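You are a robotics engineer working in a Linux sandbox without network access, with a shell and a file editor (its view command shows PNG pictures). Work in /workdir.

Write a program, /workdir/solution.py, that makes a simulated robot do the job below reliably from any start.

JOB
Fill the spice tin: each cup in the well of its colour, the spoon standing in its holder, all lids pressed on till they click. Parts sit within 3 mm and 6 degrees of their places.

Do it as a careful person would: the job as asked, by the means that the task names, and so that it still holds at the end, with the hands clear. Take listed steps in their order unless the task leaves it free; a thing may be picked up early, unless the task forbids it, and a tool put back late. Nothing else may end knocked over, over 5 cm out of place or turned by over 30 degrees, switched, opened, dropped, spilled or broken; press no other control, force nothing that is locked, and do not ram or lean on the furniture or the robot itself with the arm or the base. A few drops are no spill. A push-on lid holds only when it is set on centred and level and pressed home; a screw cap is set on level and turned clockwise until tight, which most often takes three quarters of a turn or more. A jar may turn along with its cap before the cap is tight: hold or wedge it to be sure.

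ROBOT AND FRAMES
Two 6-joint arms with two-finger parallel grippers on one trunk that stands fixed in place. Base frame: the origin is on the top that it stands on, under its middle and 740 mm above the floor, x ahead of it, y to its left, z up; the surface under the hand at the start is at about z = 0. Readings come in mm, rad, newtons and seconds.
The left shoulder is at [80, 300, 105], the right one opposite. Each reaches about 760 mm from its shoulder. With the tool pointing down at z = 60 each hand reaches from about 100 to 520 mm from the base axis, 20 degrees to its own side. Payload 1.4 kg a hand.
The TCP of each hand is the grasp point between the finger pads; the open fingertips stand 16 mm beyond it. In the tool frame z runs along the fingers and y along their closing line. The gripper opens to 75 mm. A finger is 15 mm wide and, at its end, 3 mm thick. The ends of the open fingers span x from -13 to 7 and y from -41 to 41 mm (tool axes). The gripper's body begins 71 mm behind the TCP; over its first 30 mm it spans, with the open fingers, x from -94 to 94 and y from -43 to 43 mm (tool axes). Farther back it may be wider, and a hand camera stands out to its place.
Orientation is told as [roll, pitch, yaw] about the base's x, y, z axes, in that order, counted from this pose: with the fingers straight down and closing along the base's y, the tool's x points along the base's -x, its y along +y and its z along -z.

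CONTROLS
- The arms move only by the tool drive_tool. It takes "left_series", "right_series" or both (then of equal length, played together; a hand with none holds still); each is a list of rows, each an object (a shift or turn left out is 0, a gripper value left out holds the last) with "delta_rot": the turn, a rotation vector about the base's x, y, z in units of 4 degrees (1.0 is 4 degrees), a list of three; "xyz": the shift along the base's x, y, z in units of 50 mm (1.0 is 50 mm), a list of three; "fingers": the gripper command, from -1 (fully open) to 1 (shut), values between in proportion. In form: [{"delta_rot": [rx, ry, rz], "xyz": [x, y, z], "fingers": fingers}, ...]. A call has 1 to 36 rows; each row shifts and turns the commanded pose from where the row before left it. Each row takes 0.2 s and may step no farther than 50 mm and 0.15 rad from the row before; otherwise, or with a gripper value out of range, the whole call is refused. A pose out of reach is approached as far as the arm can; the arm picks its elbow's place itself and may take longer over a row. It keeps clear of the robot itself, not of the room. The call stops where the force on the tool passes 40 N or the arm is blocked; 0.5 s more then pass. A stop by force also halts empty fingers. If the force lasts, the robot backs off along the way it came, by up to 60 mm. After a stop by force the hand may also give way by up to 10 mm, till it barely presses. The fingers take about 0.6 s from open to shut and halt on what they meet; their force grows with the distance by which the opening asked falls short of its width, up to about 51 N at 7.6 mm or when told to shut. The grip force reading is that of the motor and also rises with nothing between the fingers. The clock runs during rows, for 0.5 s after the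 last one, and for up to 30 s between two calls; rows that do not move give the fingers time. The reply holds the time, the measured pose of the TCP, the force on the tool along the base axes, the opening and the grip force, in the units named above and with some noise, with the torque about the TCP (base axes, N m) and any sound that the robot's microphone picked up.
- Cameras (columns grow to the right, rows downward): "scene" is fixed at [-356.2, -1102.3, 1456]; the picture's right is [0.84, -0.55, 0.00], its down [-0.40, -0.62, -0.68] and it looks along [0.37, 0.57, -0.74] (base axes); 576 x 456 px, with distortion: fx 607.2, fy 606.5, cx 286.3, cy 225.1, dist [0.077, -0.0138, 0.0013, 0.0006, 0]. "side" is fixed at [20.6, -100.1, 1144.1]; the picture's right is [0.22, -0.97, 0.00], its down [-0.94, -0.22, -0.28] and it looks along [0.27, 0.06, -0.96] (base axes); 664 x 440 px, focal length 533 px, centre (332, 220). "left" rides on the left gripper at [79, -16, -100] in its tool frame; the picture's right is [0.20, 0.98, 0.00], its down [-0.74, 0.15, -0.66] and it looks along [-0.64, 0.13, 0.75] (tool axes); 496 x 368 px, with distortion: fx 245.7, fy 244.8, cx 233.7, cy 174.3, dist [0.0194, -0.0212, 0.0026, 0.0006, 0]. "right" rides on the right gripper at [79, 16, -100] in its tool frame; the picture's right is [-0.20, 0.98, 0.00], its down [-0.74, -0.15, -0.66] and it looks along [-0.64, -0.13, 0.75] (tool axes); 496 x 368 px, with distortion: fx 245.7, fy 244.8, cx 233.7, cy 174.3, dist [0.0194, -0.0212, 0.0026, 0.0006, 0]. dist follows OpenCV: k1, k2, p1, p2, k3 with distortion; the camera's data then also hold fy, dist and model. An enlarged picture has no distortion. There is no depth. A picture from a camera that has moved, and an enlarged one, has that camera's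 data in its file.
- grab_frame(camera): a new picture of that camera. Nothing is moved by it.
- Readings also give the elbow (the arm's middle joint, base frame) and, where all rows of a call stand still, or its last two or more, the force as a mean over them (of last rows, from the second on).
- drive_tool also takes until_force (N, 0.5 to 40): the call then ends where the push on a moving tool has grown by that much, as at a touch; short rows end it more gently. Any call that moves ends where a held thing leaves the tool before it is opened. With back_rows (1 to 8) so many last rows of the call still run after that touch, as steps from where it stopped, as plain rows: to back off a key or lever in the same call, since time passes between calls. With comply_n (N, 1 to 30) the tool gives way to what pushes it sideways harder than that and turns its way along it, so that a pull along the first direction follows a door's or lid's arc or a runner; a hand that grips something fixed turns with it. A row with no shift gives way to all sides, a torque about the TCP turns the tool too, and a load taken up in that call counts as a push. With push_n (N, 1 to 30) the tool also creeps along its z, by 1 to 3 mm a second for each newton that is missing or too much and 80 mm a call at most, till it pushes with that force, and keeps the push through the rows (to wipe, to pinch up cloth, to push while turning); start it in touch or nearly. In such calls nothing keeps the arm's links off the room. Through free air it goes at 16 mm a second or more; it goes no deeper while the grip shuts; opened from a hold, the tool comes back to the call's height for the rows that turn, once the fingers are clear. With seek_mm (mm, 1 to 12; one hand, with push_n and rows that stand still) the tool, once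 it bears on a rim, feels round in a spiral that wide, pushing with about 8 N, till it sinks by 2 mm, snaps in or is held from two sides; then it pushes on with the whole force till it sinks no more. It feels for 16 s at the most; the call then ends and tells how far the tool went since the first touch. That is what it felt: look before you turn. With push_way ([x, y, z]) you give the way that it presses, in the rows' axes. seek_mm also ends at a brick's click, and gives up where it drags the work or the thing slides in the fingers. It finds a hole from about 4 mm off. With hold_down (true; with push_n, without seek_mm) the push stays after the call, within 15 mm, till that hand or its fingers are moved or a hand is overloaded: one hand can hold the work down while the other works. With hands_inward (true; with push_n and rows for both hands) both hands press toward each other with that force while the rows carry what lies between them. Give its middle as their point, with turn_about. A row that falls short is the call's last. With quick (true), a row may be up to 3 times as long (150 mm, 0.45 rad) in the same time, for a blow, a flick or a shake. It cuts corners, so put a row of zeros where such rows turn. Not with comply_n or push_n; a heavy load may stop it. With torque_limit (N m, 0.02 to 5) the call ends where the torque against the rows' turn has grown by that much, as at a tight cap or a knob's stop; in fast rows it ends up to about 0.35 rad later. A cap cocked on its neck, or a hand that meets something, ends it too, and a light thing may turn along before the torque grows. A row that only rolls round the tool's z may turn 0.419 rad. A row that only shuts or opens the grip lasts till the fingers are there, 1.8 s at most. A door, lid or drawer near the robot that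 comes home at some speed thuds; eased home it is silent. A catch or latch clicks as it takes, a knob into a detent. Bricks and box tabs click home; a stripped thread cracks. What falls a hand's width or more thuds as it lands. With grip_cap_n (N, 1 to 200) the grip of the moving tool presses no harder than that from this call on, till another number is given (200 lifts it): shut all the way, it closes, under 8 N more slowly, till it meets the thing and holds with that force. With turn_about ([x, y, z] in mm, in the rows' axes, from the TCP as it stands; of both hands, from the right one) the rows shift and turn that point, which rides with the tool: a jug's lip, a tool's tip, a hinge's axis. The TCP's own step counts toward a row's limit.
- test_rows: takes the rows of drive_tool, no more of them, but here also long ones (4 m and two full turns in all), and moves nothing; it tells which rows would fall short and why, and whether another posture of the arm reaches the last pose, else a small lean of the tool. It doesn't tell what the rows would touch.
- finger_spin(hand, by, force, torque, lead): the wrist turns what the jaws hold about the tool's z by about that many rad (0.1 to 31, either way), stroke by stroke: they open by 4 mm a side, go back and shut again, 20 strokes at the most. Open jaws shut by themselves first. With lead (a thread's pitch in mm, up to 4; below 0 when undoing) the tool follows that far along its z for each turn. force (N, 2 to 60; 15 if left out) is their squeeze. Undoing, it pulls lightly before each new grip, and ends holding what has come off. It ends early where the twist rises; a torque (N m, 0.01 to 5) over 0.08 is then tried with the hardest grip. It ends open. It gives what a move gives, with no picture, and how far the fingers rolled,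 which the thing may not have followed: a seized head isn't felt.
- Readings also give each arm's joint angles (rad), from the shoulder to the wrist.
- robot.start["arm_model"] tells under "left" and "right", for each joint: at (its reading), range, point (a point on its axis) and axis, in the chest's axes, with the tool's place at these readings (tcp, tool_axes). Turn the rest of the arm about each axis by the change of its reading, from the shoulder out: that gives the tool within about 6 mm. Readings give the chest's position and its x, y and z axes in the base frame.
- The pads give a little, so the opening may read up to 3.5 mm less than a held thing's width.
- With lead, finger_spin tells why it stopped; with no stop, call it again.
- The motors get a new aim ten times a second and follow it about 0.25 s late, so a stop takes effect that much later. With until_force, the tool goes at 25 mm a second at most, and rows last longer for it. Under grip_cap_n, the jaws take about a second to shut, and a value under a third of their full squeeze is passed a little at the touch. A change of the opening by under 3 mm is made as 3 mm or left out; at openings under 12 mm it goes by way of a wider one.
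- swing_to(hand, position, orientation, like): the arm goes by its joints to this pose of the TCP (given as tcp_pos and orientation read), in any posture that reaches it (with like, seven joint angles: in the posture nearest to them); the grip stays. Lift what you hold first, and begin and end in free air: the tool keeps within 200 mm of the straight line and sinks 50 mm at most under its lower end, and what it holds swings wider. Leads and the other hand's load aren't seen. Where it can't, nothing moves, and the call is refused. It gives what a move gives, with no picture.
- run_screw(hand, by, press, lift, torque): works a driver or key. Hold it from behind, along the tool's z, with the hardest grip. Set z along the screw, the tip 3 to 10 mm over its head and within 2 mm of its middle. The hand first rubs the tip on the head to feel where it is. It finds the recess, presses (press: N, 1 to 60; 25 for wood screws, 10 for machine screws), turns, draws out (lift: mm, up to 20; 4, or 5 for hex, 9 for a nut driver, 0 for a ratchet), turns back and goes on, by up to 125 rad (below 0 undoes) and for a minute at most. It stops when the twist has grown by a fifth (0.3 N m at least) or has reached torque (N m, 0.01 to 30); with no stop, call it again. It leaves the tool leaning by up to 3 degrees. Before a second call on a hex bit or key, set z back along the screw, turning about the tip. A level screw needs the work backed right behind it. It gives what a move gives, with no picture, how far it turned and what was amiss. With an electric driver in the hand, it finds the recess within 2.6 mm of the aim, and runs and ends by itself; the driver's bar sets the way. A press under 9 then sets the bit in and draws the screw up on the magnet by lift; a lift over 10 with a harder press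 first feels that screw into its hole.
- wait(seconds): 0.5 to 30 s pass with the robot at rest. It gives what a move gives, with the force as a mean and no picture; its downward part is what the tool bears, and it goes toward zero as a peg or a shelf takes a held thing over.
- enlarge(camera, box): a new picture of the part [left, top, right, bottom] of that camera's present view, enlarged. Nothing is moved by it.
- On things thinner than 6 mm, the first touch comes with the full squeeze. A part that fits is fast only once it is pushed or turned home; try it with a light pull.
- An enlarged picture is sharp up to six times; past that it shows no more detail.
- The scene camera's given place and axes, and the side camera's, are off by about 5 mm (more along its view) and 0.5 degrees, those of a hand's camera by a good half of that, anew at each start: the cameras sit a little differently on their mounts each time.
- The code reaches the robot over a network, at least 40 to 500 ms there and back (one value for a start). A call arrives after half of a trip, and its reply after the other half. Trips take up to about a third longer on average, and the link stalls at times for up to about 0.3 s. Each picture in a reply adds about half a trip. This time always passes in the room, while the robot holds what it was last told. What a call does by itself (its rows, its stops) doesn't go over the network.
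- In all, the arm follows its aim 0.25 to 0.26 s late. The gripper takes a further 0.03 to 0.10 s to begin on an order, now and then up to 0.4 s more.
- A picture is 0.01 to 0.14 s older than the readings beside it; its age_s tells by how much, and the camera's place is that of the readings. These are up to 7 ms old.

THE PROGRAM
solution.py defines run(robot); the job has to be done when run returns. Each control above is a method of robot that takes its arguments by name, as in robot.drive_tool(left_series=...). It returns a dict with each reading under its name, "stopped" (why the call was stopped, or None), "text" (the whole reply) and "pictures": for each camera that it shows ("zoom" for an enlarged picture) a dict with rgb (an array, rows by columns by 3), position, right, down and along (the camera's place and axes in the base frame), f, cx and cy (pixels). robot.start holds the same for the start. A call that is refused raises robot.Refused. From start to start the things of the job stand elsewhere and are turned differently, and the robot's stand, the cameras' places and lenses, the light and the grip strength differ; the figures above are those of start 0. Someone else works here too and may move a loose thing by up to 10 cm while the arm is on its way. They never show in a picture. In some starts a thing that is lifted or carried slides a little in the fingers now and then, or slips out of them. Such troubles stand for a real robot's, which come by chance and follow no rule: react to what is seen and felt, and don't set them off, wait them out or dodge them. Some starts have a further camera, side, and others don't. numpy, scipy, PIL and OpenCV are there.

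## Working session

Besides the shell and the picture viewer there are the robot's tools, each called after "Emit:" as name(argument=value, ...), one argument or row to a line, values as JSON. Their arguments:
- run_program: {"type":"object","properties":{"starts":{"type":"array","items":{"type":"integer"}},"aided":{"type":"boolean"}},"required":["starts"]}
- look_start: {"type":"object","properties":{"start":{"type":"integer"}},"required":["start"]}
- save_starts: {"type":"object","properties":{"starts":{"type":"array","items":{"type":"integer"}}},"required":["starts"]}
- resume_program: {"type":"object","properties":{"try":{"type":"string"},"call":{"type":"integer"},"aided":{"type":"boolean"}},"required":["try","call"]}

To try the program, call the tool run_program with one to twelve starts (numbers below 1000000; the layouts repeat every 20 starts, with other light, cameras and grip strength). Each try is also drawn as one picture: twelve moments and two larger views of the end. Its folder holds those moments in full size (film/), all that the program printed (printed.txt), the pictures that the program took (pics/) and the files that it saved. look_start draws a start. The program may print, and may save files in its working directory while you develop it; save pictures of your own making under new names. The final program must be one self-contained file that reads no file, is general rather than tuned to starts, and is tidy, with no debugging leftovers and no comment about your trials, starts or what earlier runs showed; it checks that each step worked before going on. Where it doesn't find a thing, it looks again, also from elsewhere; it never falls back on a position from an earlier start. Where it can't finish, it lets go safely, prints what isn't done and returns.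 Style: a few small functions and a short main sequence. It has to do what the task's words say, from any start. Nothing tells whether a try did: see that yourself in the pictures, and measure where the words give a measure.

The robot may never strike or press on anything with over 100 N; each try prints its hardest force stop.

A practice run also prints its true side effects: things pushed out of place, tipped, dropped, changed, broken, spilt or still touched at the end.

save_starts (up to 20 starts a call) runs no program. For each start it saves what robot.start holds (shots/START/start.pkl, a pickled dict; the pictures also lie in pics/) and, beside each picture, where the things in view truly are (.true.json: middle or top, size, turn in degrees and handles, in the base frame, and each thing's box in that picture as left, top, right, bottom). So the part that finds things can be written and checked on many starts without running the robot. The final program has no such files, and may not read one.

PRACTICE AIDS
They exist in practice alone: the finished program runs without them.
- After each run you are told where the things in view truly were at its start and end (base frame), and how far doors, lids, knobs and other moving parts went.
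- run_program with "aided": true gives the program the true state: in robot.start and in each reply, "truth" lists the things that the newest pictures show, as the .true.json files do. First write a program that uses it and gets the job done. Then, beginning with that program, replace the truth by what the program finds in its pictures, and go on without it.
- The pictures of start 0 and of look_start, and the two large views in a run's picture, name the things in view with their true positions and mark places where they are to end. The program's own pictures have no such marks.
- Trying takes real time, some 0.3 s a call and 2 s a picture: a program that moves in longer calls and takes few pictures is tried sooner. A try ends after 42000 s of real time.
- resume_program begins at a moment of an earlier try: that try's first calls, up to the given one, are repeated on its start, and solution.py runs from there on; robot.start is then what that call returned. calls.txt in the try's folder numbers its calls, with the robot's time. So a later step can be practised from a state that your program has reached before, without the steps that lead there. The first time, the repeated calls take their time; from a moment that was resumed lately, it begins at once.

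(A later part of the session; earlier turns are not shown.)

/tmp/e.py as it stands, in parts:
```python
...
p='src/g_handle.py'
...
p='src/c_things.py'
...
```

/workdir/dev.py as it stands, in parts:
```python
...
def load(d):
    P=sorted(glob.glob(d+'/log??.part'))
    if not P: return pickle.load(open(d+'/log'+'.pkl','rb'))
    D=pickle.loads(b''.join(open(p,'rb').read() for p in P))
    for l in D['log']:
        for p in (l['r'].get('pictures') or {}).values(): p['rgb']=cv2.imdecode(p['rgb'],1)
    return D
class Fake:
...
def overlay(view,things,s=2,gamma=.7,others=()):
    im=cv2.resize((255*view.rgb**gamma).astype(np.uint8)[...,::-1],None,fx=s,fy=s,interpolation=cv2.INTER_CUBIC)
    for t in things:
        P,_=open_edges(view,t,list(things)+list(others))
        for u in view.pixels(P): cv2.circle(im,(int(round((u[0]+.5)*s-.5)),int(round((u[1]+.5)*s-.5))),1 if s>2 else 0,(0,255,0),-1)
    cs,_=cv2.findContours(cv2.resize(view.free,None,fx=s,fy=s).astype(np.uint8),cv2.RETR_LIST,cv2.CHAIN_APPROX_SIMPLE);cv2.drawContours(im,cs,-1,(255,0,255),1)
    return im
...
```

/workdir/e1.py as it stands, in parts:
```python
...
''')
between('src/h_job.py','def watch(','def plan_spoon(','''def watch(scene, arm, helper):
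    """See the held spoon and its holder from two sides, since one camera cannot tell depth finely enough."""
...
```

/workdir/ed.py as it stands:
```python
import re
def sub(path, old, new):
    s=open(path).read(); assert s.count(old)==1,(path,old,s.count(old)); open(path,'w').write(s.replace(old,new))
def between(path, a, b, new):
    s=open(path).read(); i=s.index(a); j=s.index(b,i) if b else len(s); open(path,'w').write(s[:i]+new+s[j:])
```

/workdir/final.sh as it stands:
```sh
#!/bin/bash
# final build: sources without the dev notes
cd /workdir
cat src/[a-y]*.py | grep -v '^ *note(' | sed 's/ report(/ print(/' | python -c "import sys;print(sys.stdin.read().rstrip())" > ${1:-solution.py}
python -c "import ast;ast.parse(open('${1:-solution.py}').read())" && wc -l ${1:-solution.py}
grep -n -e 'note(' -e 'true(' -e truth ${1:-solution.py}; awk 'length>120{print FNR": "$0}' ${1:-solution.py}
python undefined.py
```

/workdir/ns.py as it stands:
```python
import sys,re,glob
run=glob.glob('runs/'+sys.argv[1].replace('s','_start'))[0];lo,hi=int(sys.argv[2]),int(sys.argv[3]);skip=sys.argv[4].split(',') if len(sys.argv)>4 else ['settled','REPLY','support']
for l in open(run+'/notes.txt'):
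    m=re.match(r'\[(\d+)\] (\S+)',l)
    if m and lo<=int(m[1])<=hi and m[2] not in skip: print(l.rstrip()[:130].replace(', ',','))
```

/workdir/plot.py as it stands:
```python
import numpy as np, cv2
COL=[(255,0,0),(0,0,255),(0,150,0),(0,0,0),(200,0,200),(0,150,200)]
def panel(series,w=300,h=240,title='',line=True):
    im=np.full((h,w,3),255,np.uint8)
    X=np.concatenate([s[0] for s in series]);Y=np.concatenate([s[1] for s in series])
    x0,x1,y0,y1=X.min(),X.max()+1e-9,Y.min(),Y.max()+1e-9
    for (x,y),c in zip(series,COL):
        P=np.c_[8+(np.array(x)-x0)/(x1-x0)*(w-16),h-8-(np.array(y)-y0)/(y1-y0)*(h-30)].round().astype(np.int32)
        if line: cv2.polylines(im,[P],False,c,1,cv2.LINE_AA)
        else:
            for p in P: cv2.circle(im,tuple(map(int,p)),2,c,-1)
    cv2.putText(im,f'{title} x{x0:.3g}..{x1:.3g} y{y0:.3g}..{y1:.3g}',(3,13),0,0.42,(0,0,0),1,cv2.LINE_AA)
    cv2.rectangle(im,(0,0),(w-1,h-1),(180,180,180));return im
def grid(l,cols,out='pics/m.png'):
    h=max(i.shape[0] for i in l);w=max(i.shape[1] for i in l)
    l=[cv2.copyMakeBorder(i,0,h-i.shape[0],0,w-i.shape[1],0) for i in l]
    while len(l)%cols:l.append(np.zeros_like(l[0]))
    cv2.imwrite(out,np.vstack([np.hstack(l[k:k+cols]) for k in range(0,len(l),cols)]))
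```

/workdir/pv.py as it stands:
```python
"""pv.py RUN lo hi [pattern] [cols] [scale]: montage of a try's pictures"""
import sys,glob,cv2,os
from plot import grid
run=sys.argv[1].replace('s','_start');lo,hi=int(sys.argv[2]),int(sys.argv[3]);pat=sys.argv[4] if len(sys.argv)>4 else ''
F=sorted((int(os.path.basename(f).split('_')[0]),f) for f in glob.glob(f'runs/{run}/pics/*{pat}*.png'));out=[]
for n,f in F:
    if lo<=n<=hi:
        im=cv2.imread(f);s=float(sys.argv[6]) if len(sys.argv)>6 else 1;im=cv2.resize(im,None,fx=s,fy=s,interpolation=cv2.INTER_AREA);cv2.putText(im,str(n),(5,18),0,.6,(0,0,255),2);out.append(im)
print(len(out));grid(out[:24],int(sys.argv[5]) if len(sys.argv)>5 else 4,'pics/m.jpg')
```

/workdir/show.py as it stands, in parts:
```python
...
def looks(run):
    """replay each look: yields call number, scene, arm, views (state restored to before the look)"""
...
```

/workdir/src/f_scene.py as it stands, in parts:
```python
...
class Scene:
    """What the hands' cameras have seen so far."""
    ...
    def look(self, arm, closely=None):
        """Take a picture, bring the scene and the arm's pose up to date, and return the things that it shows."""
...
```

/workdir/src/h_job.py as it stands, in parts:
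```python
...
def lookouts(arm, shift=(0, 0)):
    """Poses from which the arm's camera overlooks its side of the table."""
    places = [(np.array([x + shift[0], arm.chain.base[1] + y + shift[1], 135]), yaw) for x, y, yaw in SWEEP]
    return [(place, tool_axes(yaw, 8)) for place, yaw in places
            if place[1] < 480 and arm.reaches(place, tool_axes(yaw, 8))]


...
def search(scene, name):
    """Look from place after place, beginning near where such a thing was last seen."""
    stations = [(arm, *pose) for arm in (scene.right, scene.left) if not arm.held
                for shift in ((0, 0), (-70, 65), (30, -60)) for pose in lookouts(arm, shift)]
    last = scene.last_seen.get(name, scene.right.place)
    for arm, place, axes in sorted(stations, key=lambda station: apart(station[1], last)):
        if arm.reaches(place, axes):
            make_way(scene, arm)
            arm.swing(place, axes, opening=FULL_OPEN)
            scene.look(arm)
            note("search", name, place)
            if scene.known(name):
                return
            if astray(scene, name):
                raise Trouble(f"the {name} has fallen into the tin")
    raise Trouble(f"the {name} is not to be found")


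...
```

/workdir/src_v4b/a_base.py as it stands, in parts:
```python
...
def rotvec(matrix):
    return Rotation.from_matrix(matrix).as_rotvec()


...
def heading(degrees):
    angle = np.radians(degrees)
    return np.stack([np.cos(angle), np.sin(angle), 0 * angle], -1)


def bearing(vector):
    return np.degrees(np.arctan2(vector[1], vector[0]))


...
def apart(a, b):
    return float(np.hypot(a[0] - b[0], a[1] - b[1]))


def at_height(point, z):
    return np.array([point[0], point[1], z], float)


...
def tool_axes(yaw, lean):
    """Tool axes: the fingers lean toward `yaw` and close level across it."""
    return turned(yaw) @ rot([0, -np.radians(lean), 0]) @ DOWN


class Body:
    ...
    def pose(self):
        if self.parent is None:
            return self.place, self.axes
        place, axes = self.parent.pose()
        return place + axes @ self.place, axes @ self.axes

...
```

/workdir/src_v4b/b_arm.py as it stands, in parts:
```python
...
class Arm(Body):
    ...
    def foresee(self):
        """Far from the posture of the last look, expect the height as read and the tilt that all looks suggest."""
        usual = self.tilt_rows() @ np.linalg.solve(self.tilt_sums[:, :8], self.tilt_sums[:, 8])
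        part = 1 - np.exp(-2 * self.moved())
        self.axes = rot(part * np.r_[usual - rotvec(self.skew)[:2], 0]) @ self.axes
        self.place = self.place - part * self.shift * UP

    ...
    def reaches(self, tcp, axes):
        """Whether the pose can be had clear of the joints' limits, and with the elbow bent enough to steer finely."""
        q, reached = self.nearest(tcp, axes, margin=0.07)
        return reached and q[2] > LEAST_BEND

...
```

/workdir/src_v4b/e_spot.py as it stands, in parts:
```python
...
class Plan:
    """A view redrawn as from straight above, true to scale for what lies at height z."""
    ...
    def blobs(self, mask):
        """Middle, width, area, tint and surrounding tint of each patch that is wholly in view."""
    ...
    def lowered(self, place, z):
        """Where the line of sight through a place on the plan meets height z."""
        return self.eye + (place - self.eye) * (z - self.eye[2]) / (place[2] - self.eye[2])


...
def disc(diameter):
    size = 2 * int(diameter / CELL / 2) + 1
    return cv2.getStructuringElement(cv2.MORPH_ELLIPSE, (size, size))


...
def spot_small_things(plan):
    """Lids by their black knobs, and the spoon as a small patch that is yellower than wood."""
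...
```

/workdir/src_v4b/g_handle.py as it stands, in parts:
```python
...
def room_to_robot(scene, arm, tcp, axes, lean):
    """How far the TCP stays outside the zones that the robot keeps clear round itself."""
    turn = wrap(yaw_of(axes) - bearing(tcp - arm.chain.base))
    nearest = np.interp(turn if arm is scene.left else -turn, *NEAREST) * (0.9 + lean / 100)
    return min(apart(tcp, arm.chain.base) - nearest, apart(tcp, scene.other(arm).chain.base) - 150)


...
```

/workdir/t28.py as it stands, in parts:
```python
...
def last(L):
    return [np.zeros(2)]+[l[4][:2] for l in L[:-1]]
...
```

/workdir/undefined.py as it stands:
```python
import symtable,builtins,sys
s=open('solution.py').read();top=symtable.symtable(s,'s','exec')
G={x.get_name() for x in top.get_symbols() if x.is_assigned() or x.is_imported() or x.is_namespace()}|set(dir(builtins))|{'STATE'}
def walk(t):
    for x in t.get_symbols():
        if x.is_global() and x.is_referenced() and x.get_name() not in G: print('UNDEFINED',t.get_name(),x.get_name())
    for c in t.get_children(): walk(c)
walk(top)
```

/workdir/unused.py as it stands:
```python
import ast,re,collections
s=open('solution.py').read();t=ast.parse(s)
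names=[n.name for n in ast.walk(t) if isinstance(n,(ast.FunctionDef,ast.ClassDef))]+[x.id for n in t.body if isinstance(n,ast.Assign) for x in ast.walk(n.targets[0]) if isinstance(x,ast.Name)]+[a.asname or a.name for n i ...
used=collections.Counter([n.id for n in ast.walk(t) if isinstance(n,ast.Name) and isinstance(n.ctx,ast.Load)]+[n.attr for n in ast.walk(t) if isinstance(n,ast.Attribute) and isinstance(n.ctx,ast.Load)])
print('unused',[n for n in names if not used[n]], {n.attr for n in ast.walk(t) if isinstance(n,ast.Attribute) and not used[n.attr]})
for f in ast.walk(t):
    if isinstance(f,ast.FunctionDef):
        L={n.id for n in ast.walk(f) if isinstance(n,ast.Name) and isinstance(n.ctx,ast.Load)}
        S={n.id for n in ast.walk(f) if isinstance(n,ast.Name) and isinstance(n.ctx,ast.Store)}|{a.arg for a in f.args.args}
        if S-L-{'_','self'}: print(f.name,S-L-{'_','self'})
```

```bash
cd /workdir; python ns.py 049s306 708 830 | grep -v search | cut -c1-120; python ns.py 049s306 780 790 | grep search;  python - <<'EOF'
from show import *
L=load('runs/049_start306')['log'];last=None
for n in range(705,828):
    T=L[n-1]['r'].get('truth') or [];now=[(t['centre'],t.get('tilt')) for t in T if 'big' in t['name']]
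    if now and (last is None or np.linalg.norm(np.array(now[0][0])-last[0][0])>6): print(n,now);last=now
EOF
python pv.py 049s306 722 790 right 6 0.5
```

```text
[711] fetch big lid [332.3,-678.0,4.0] 20
[713] hover big lid [4.1,0.6,0.0] 20 [-6.7,-12.3,-3.4]
[715] over big lid [-0.5,0.6,12.6] -3.8
[716] down [-0.7,0.8,3.9]
[720] gripped 24.9 [-1.6,0.3,-1.7] [0.0,-0.2,-0.0]
[721] TROUBLE the big lid: stopped in row 6 (right hand): the held thing left the tool; the commanded pose is now the me
[785] TROUBLE the big lid: the big lid is not to be found
[788] fetch big lid [331.4,-676.7,4.0] 20
[790] hover big lid [4.1,0.9,0.0] 20 [-6.7,-12.3,-3.4]
[792] over big lid [-1.2,1.0,15.5] -4.0
[793] down [-2.5,1.0,0.9]
[795] gripped 24.9 [-1.3,0.2,1.5] [-0.0,-0.0,0.0]
[796] TROUBLE the big lid: stopped in row 7 (right hand): the held thing left the tool; the commanded pose is now the me
[798] fetch big lid [335.3,-674.9,4.0] 20
[800] hover big lid [0.1,0.9,0.0] 20 [-6.7,-12.3,-3.1]
[802] over big lid [-2.0,0.3,15.9] -3.8
[805] over big lid [-1.2,0.4,16.2] -4.0
[806] down [-0.1,0.5,3.5]
[810] gripped 24.9 [1.0,-0.0,1.4] [0.1,-0.1,-0.0]
[812] lifted [1.1,0.0,1.6] [0.1,0.1,-0.0]
[814] top [-5.3,1.5,54.6] [2.3,1.0]
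[820] mouth [0.5,0.4,12.1] [0.2,-0.1]
[822] sunk [0.8,-0.1,1.1] [-0.1,0.1] [-0.4,0.0,3.1]
[825] press 10 [-0.7,-1.4,11.3] [380.4,-311.9,88.5]
[827] DONE the big lid
[828] DONE parking
[828] END []
[781] search big lid [340.0,389.9,135.0]
[783] search big lid [240.0,404.9,135.0]
[785] search big lid [310.0,449.9,135.0]
[788] search big lid [280.0,-630.1,135.0]
26
```

View /workdir/pics/m.jpg

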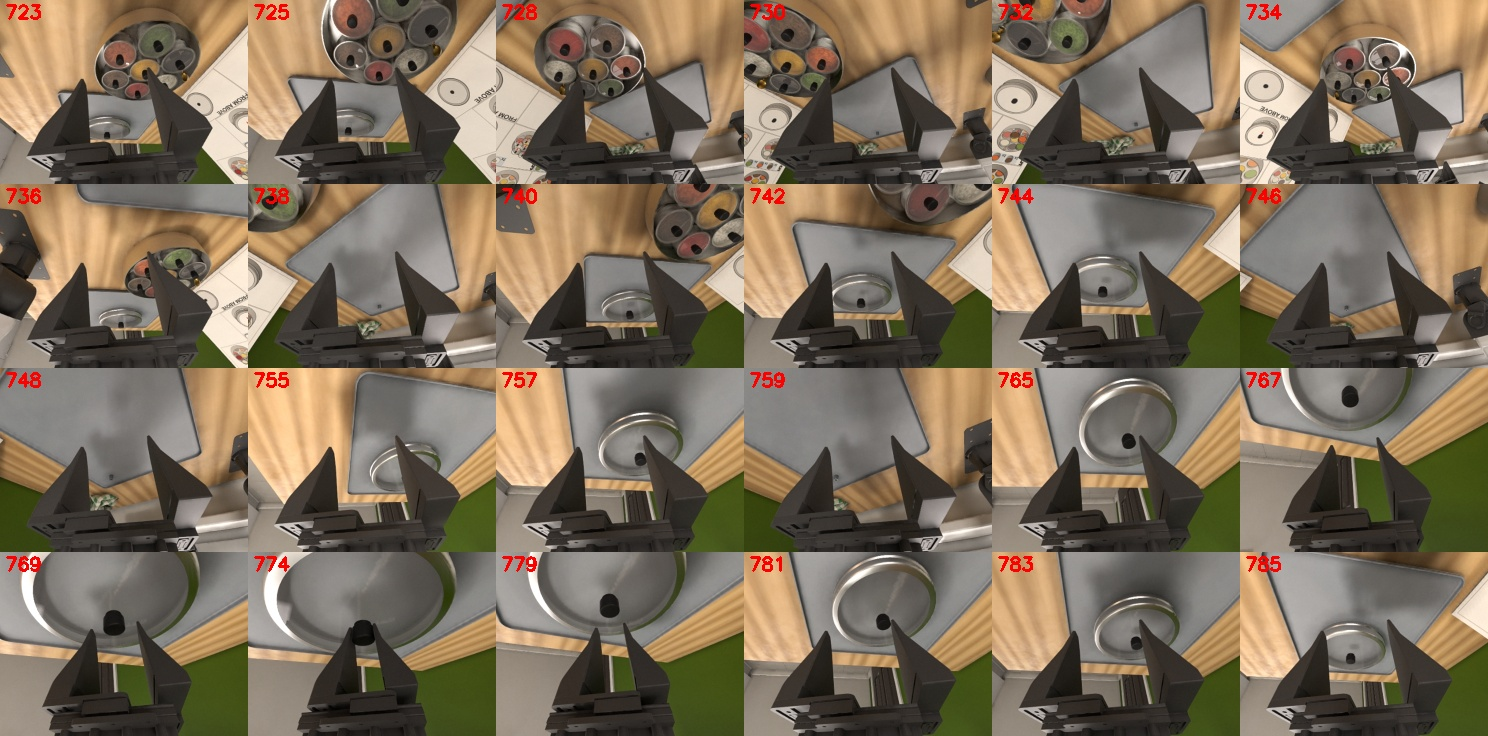

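```bash
cd /workdir && python ns.py 049s306 720 735 | cut -c1-100; sed -n 110,150p src/e_spot.py; python - <<'EOF'
from show import *
import dev
F=dev.fit
def spy(views,things,*a,**k):
    s=F(views,things,*a,**k);print('   ',' '.join('%s %.2f%s'%(t.name[:4],v,t.pose()[0][:2].round().astype(int).tolist() if t.parent is None else '') for t,v in s.items() if t.parent is None));return s
dev.fit=spy
for n,make in looks('049_start306'):
    if 722<=n<=731 or n==788:
        S,a,V=make();print(n,a.place.round(),np.degrees(rotvec(a.skew)),a.width,[(t.name,t.place.round().tolist()) for t in spot_small_things(Plan(V[0],12))]);S.look(a)
EOF
```

```text
[720] gripped 24.9 [-1.6,0.3,-1.7] [0.0,-0.2,-0.0]
[721] TROUBLE the big lid: stopped in row 6 (right hand): the held thing left the tool; the commande
[726] search big lid [280.0,-630.1,135.0]
[728] search big lid [250.0,-570.1,135.0]
[730] search big lid [320.0,-490.1,135.0]
[732] search big lid [180.0,-505.1,135.0]
[734] search big lid [290.0,-430.1,135.0]
def spot_tin(discs):
    """The tin, from three or more coloured discs that lie as its wells do."""
    best = []
    for (name, place, _), (other, there, _) in itertools.combinations(discs, 2):
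        axes = turned(bearing(there - place) - bearing(WELLS[other] - WELLS[name]))
        agree = [each for each in discs if apart(place + axes @ (WELLS[each[0]] - WELLS[name]), each[1]) < 9]
        best = max(best, agree, key=len)
    if len(best) < 3:
        return None
    wells, places = (np.array([x + 1j * y for x, y, _ in points])
                     for points in ([WELLS[each[0]] for each in best], [each[1] for each in best]))
    yaw = np.angle(np.vdot(wells - wells.mean(), places - places.mean()))
    middle = places.mean() - wells.mean() * np.exp(1j * yaw)
    return Thing("tin", TIN, [middle.real, middle.imag, 0], rot(UP * yaw))


def spot_rim(plan, tin):
    """The tin, by its rim alone, near where it was; it is taken not to have turned."""
    score = plan.roundness(95.5) * (np.linalg.norm(plan.points - tin.place, axis=2) < 140)
    place = plan.points.reshape(-1, 3)[score.argmax()]
    return Thing("tin", TIN, at_height(place, 0), tin.axes) if score.max() > 0.5 else None


def spot_small_things(plan):
    """Lids by their black knobs, and the spoon as a small patch that is yellower than wood."""
    found, light = [], plan.tint[..., 2]
    for place, width, area, tint, around in plan.blobs(cv2.morphologyEx(light, cv2.MORPH_BLACKHAT, disc(42)) > 0.6):
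        if tint[2] < -1.2 and np.abs(tint[:2]).max() < 0.25 and tint[2] + 0.7 < around[2]:
            if 9 < width < 17.5 and area < 560:
                found.append(Thing("lid", LID, at_height(plan.lowered(place, TRAY + 17), TRAY)))
            elif 19 < width < 37 and area < 2000:
                found.insert(0, Thing("big lid", BIG_LID, at_height(plan.lowered(place, TRAY + 43), TRAY)))
    for place, width, area, tint, around in plan.blobs(brassiness(plan.tint) > 0.42):
        if width < 26 and 70 < area < 1100 and tint[1] > -1.25 and around[1] > -0.6:
            found.append(Spoon("spoon", SPOON_IN_STAND, at_height(plan.lowered(place, TRAY + 40), TRAY)))
    return found


724 [ 333. -674.   98.] [ 3.18 -0.78 -2.53] 30.0 []
    
726 [ 280. -632.  133.] [ 3.04 -0.92 -2.53] 75.0 []
    
728 [ 251. -569.  134.] [ 2.74 -0.98 -2.53] 75.0 []
    
730 [ 320. -488.  136.] [ 2.55 -0.96 -2.53] 75.0 [('lid', [338.0, -683.0, 4.0])]
    
788 [ 279. -630.  137.] [-1.03  1.45 -2.83] 75.0 [('big lid', [329.0, -685.0, 4.0])]
    big  0.78[331, -677]
```

```bash
cd /workdir && python - <<'EOF'
from show import *
out=[]
for n,make in looks('049_start306'):
    if 722<=n<=734 or n in(788,798):
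        S,a,V=make();a.foresee();plan=Plan(V[0],12);light=plan.tint[...,2];m=cv2.morphologyEx(light, cv2.MORPH_BLACKHAT, disc(42)) > 0.6
        print(n,[(plan.lowered(p,47)[:2].round().tolist(),round(float(w)),int(ar),t.round(2).tolist(),round(float(o[2]),2)) for p,w,ar,t,o in plan.blobs(m) if apart(plan.lowered(p,47),(332,-677))<40])
        im=overlay(V[0],[],1);cv2.putText(im,str(n),(5,18),0,.6,(0,0,255),2);out.append(im)
grid(out,4,'pics/m.jpg')
EOF
```

```text
724 [([336.0, -679.0], 33, 1554, [0.03999999910593033, -0.05000000074505806, -2.180000066757202], -1.58)]
726 []
728 []
730 [([333.0, -646.0], 7, 54, [0.009999999776482582, -0.009999999776482582, -1.6299999952316284], -0.58)]
732 []
734 []
788 [([332.0, -679.0], 29, 1190, [0.05000000074505806, -0.05999999865889549, -2.299999952316284], -0.97)]
798 [([337.0, -677.0], 31, 1415, [0.03999999910593033, -0.03999999910593033, -2.0], -1.0)]
```

View /workdir/pics/m.jpg

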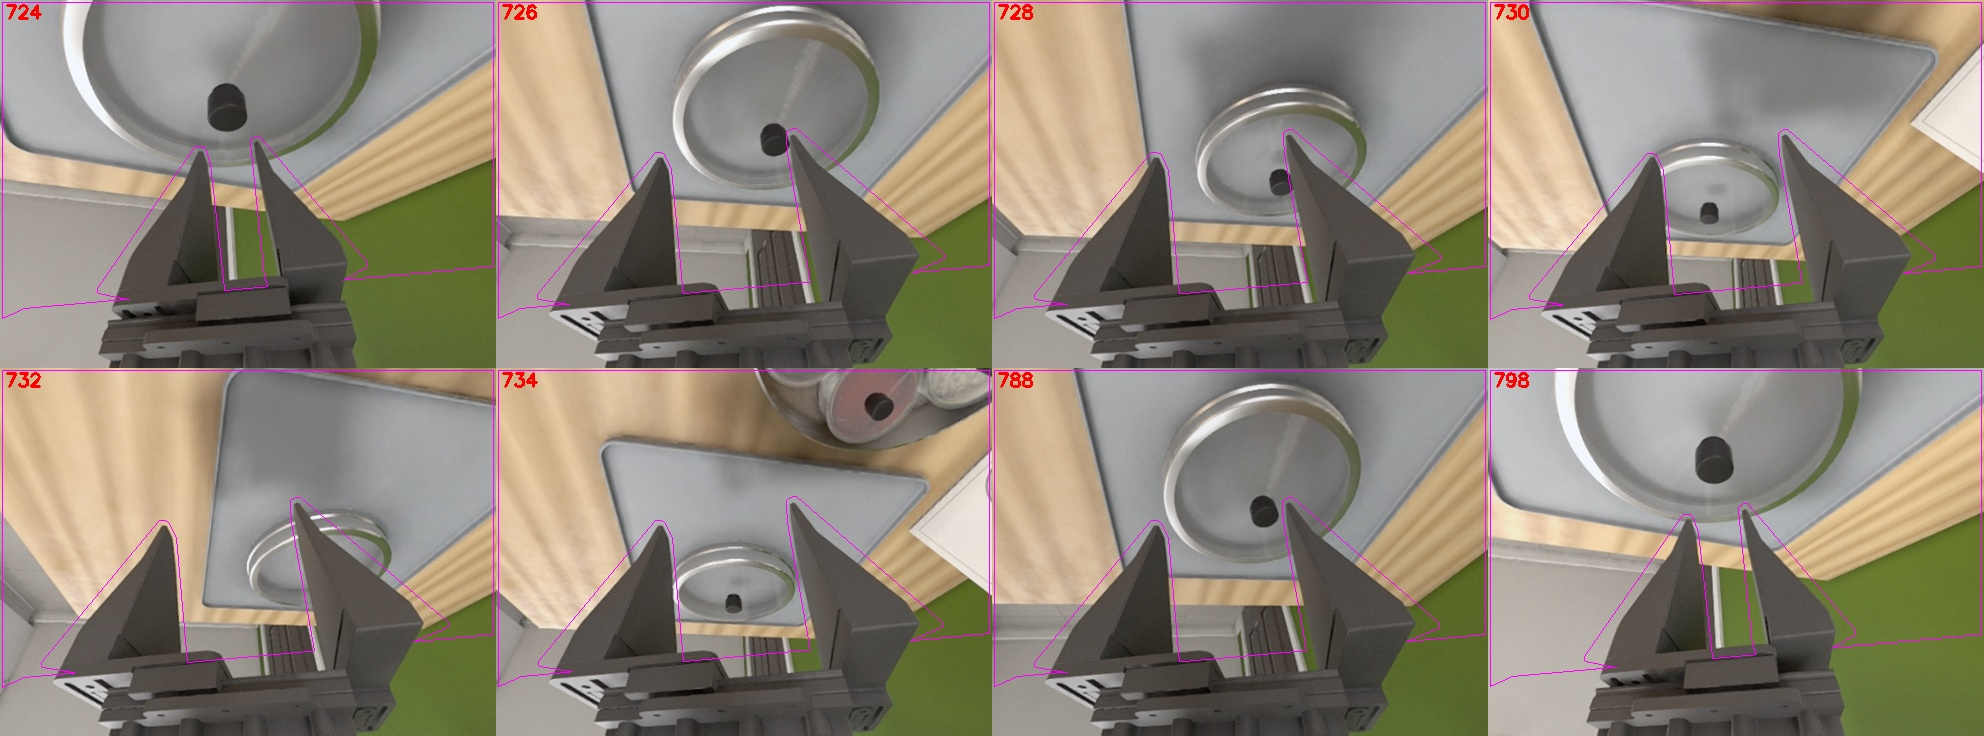

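```bash
cd /workdir && python - <<'EOF'
from ed import sub
sub('src/h_job.py','''    """Look from place after place, beginning near where such a thing was last seen."""
    stations = [(arm, *pose) for arm in (scene.right, scene.left) if not arm.held
                for shift in ((0, 0), (-70, 65), (30, -60)) for pose in lookouts(arm, shift)]
    last = scene.last_seen.get(name, scene.right.place)
    for arm, place, axes in sorted(stations, key=lambda station: apart(station[1], last)):
        if arm.reaches(place, axes):
''','''    """Look from place after place, beginning over the one where such a thing was last seen."""
    last, stations = at_height(scene.last_seen.get(name, scene.right.place), 135), []
    for arm in (scene.right, scene.left):
        yaw = bearing(last - arm.chain.base)
        stations += [(arm, last - back * heading(yaw), tool_axes(yaw, 15)) for back in (0, 45)]
        stations += [(arm, *pose) for shift in ((0, 0), (-70, 65), (30, -60)) for pose in lookouts(arm, shift)]
    for arm, place, axes in sorted(stations, key=lambda station: apart(station[1], last)):
        if not arm.held and arm.reaches(place, axes) and room_to_robot(scene, arm, place, axes, 15) > 0:
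''')
EOF
python - <<'EOF'
from show import *
st=pickle.load(open(f'shots/0/start.pkl','rb'));S=Scene(Fake(st))
for arm in (S.right,S.left):
    print([(p[:2].round().astype(int).tolist(),int(room_to_robot(S,arm,p,a,15))) for sh in ((0, 0), (-70, 65), (30, -60)) for p,a in lookouts(arm,sh)])
for last in [(332,-678),(341,-471),(450,-290),(250,-100),(446,277),(450,370),(240,370),(445,93)]:
    last=at_height(last,135)
    print(last,[(arm.side[0],b) for arm in (S.right,S.left) for b in (0,45) for y in [bearing(last-arm.chain.base)] if arm.reaches(last-b*heading(y),tool_axes(y,15)) and room_to_robot(S,arm,last-b*heading(y),tool_axes(y,15),15)>0])
EOF
```

```text
[([250, -570], 172), ([290, -430], 146), ([310, -260], 110), ([330, -340], 138), ([310, -150], 141), ([260, 20], 186), ([180, -505], 69), ([220, -365], 48), ([240, -195], 65), ([260, -275], 66), ([240, -85], 95), ([190, 85], 101), ([280, -630], 236), ([320, -490], 211), ([340, -320], 141), ([360, -400], 181), ([340, -210], 159), ([290, -40], 163)]
[([250, 30], 139), ([290, 170], 117), ([310, 340], 118), ([330, 260], 129), ([310, 450], 175), ([180, 95], 46), ([220, 235], 38), ([240, 405], 73), ([260, 325], 64), ([280, -30], 198), ([320, 110], 158), ([340, 280], 146), ([360, 200], 173), ([340, 390], 166)]
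[ 332. -678.  135.] [('r', 45)]
[ 341. -471.  135.] [('r', 0), ('r', 45)]
[ 450. -290.  135.] [('r', 0), ('r', 45)]
[ 250. -100.  135.] [('r', 0), ('r', 45), ('l', 0), ('l', 45)]
[446. 277. 135.] [('l', 0), ('l', 45)]
[450. 370. 135.] [('l', 0), ('l', 45)]
[240. 370. 135.] [('l', 0)]
[445.  93. 135.] [('l', 0), ('l', 45)]
```

```bash
cd /workdir && ./final.sh && python unused.py; grep -n "note(\|true_spoon\|true(" solution.py; cp solution.py final_v5.py
```

```text
1552 solution.py
unused ['run'] set()
edges {'eye'}
```

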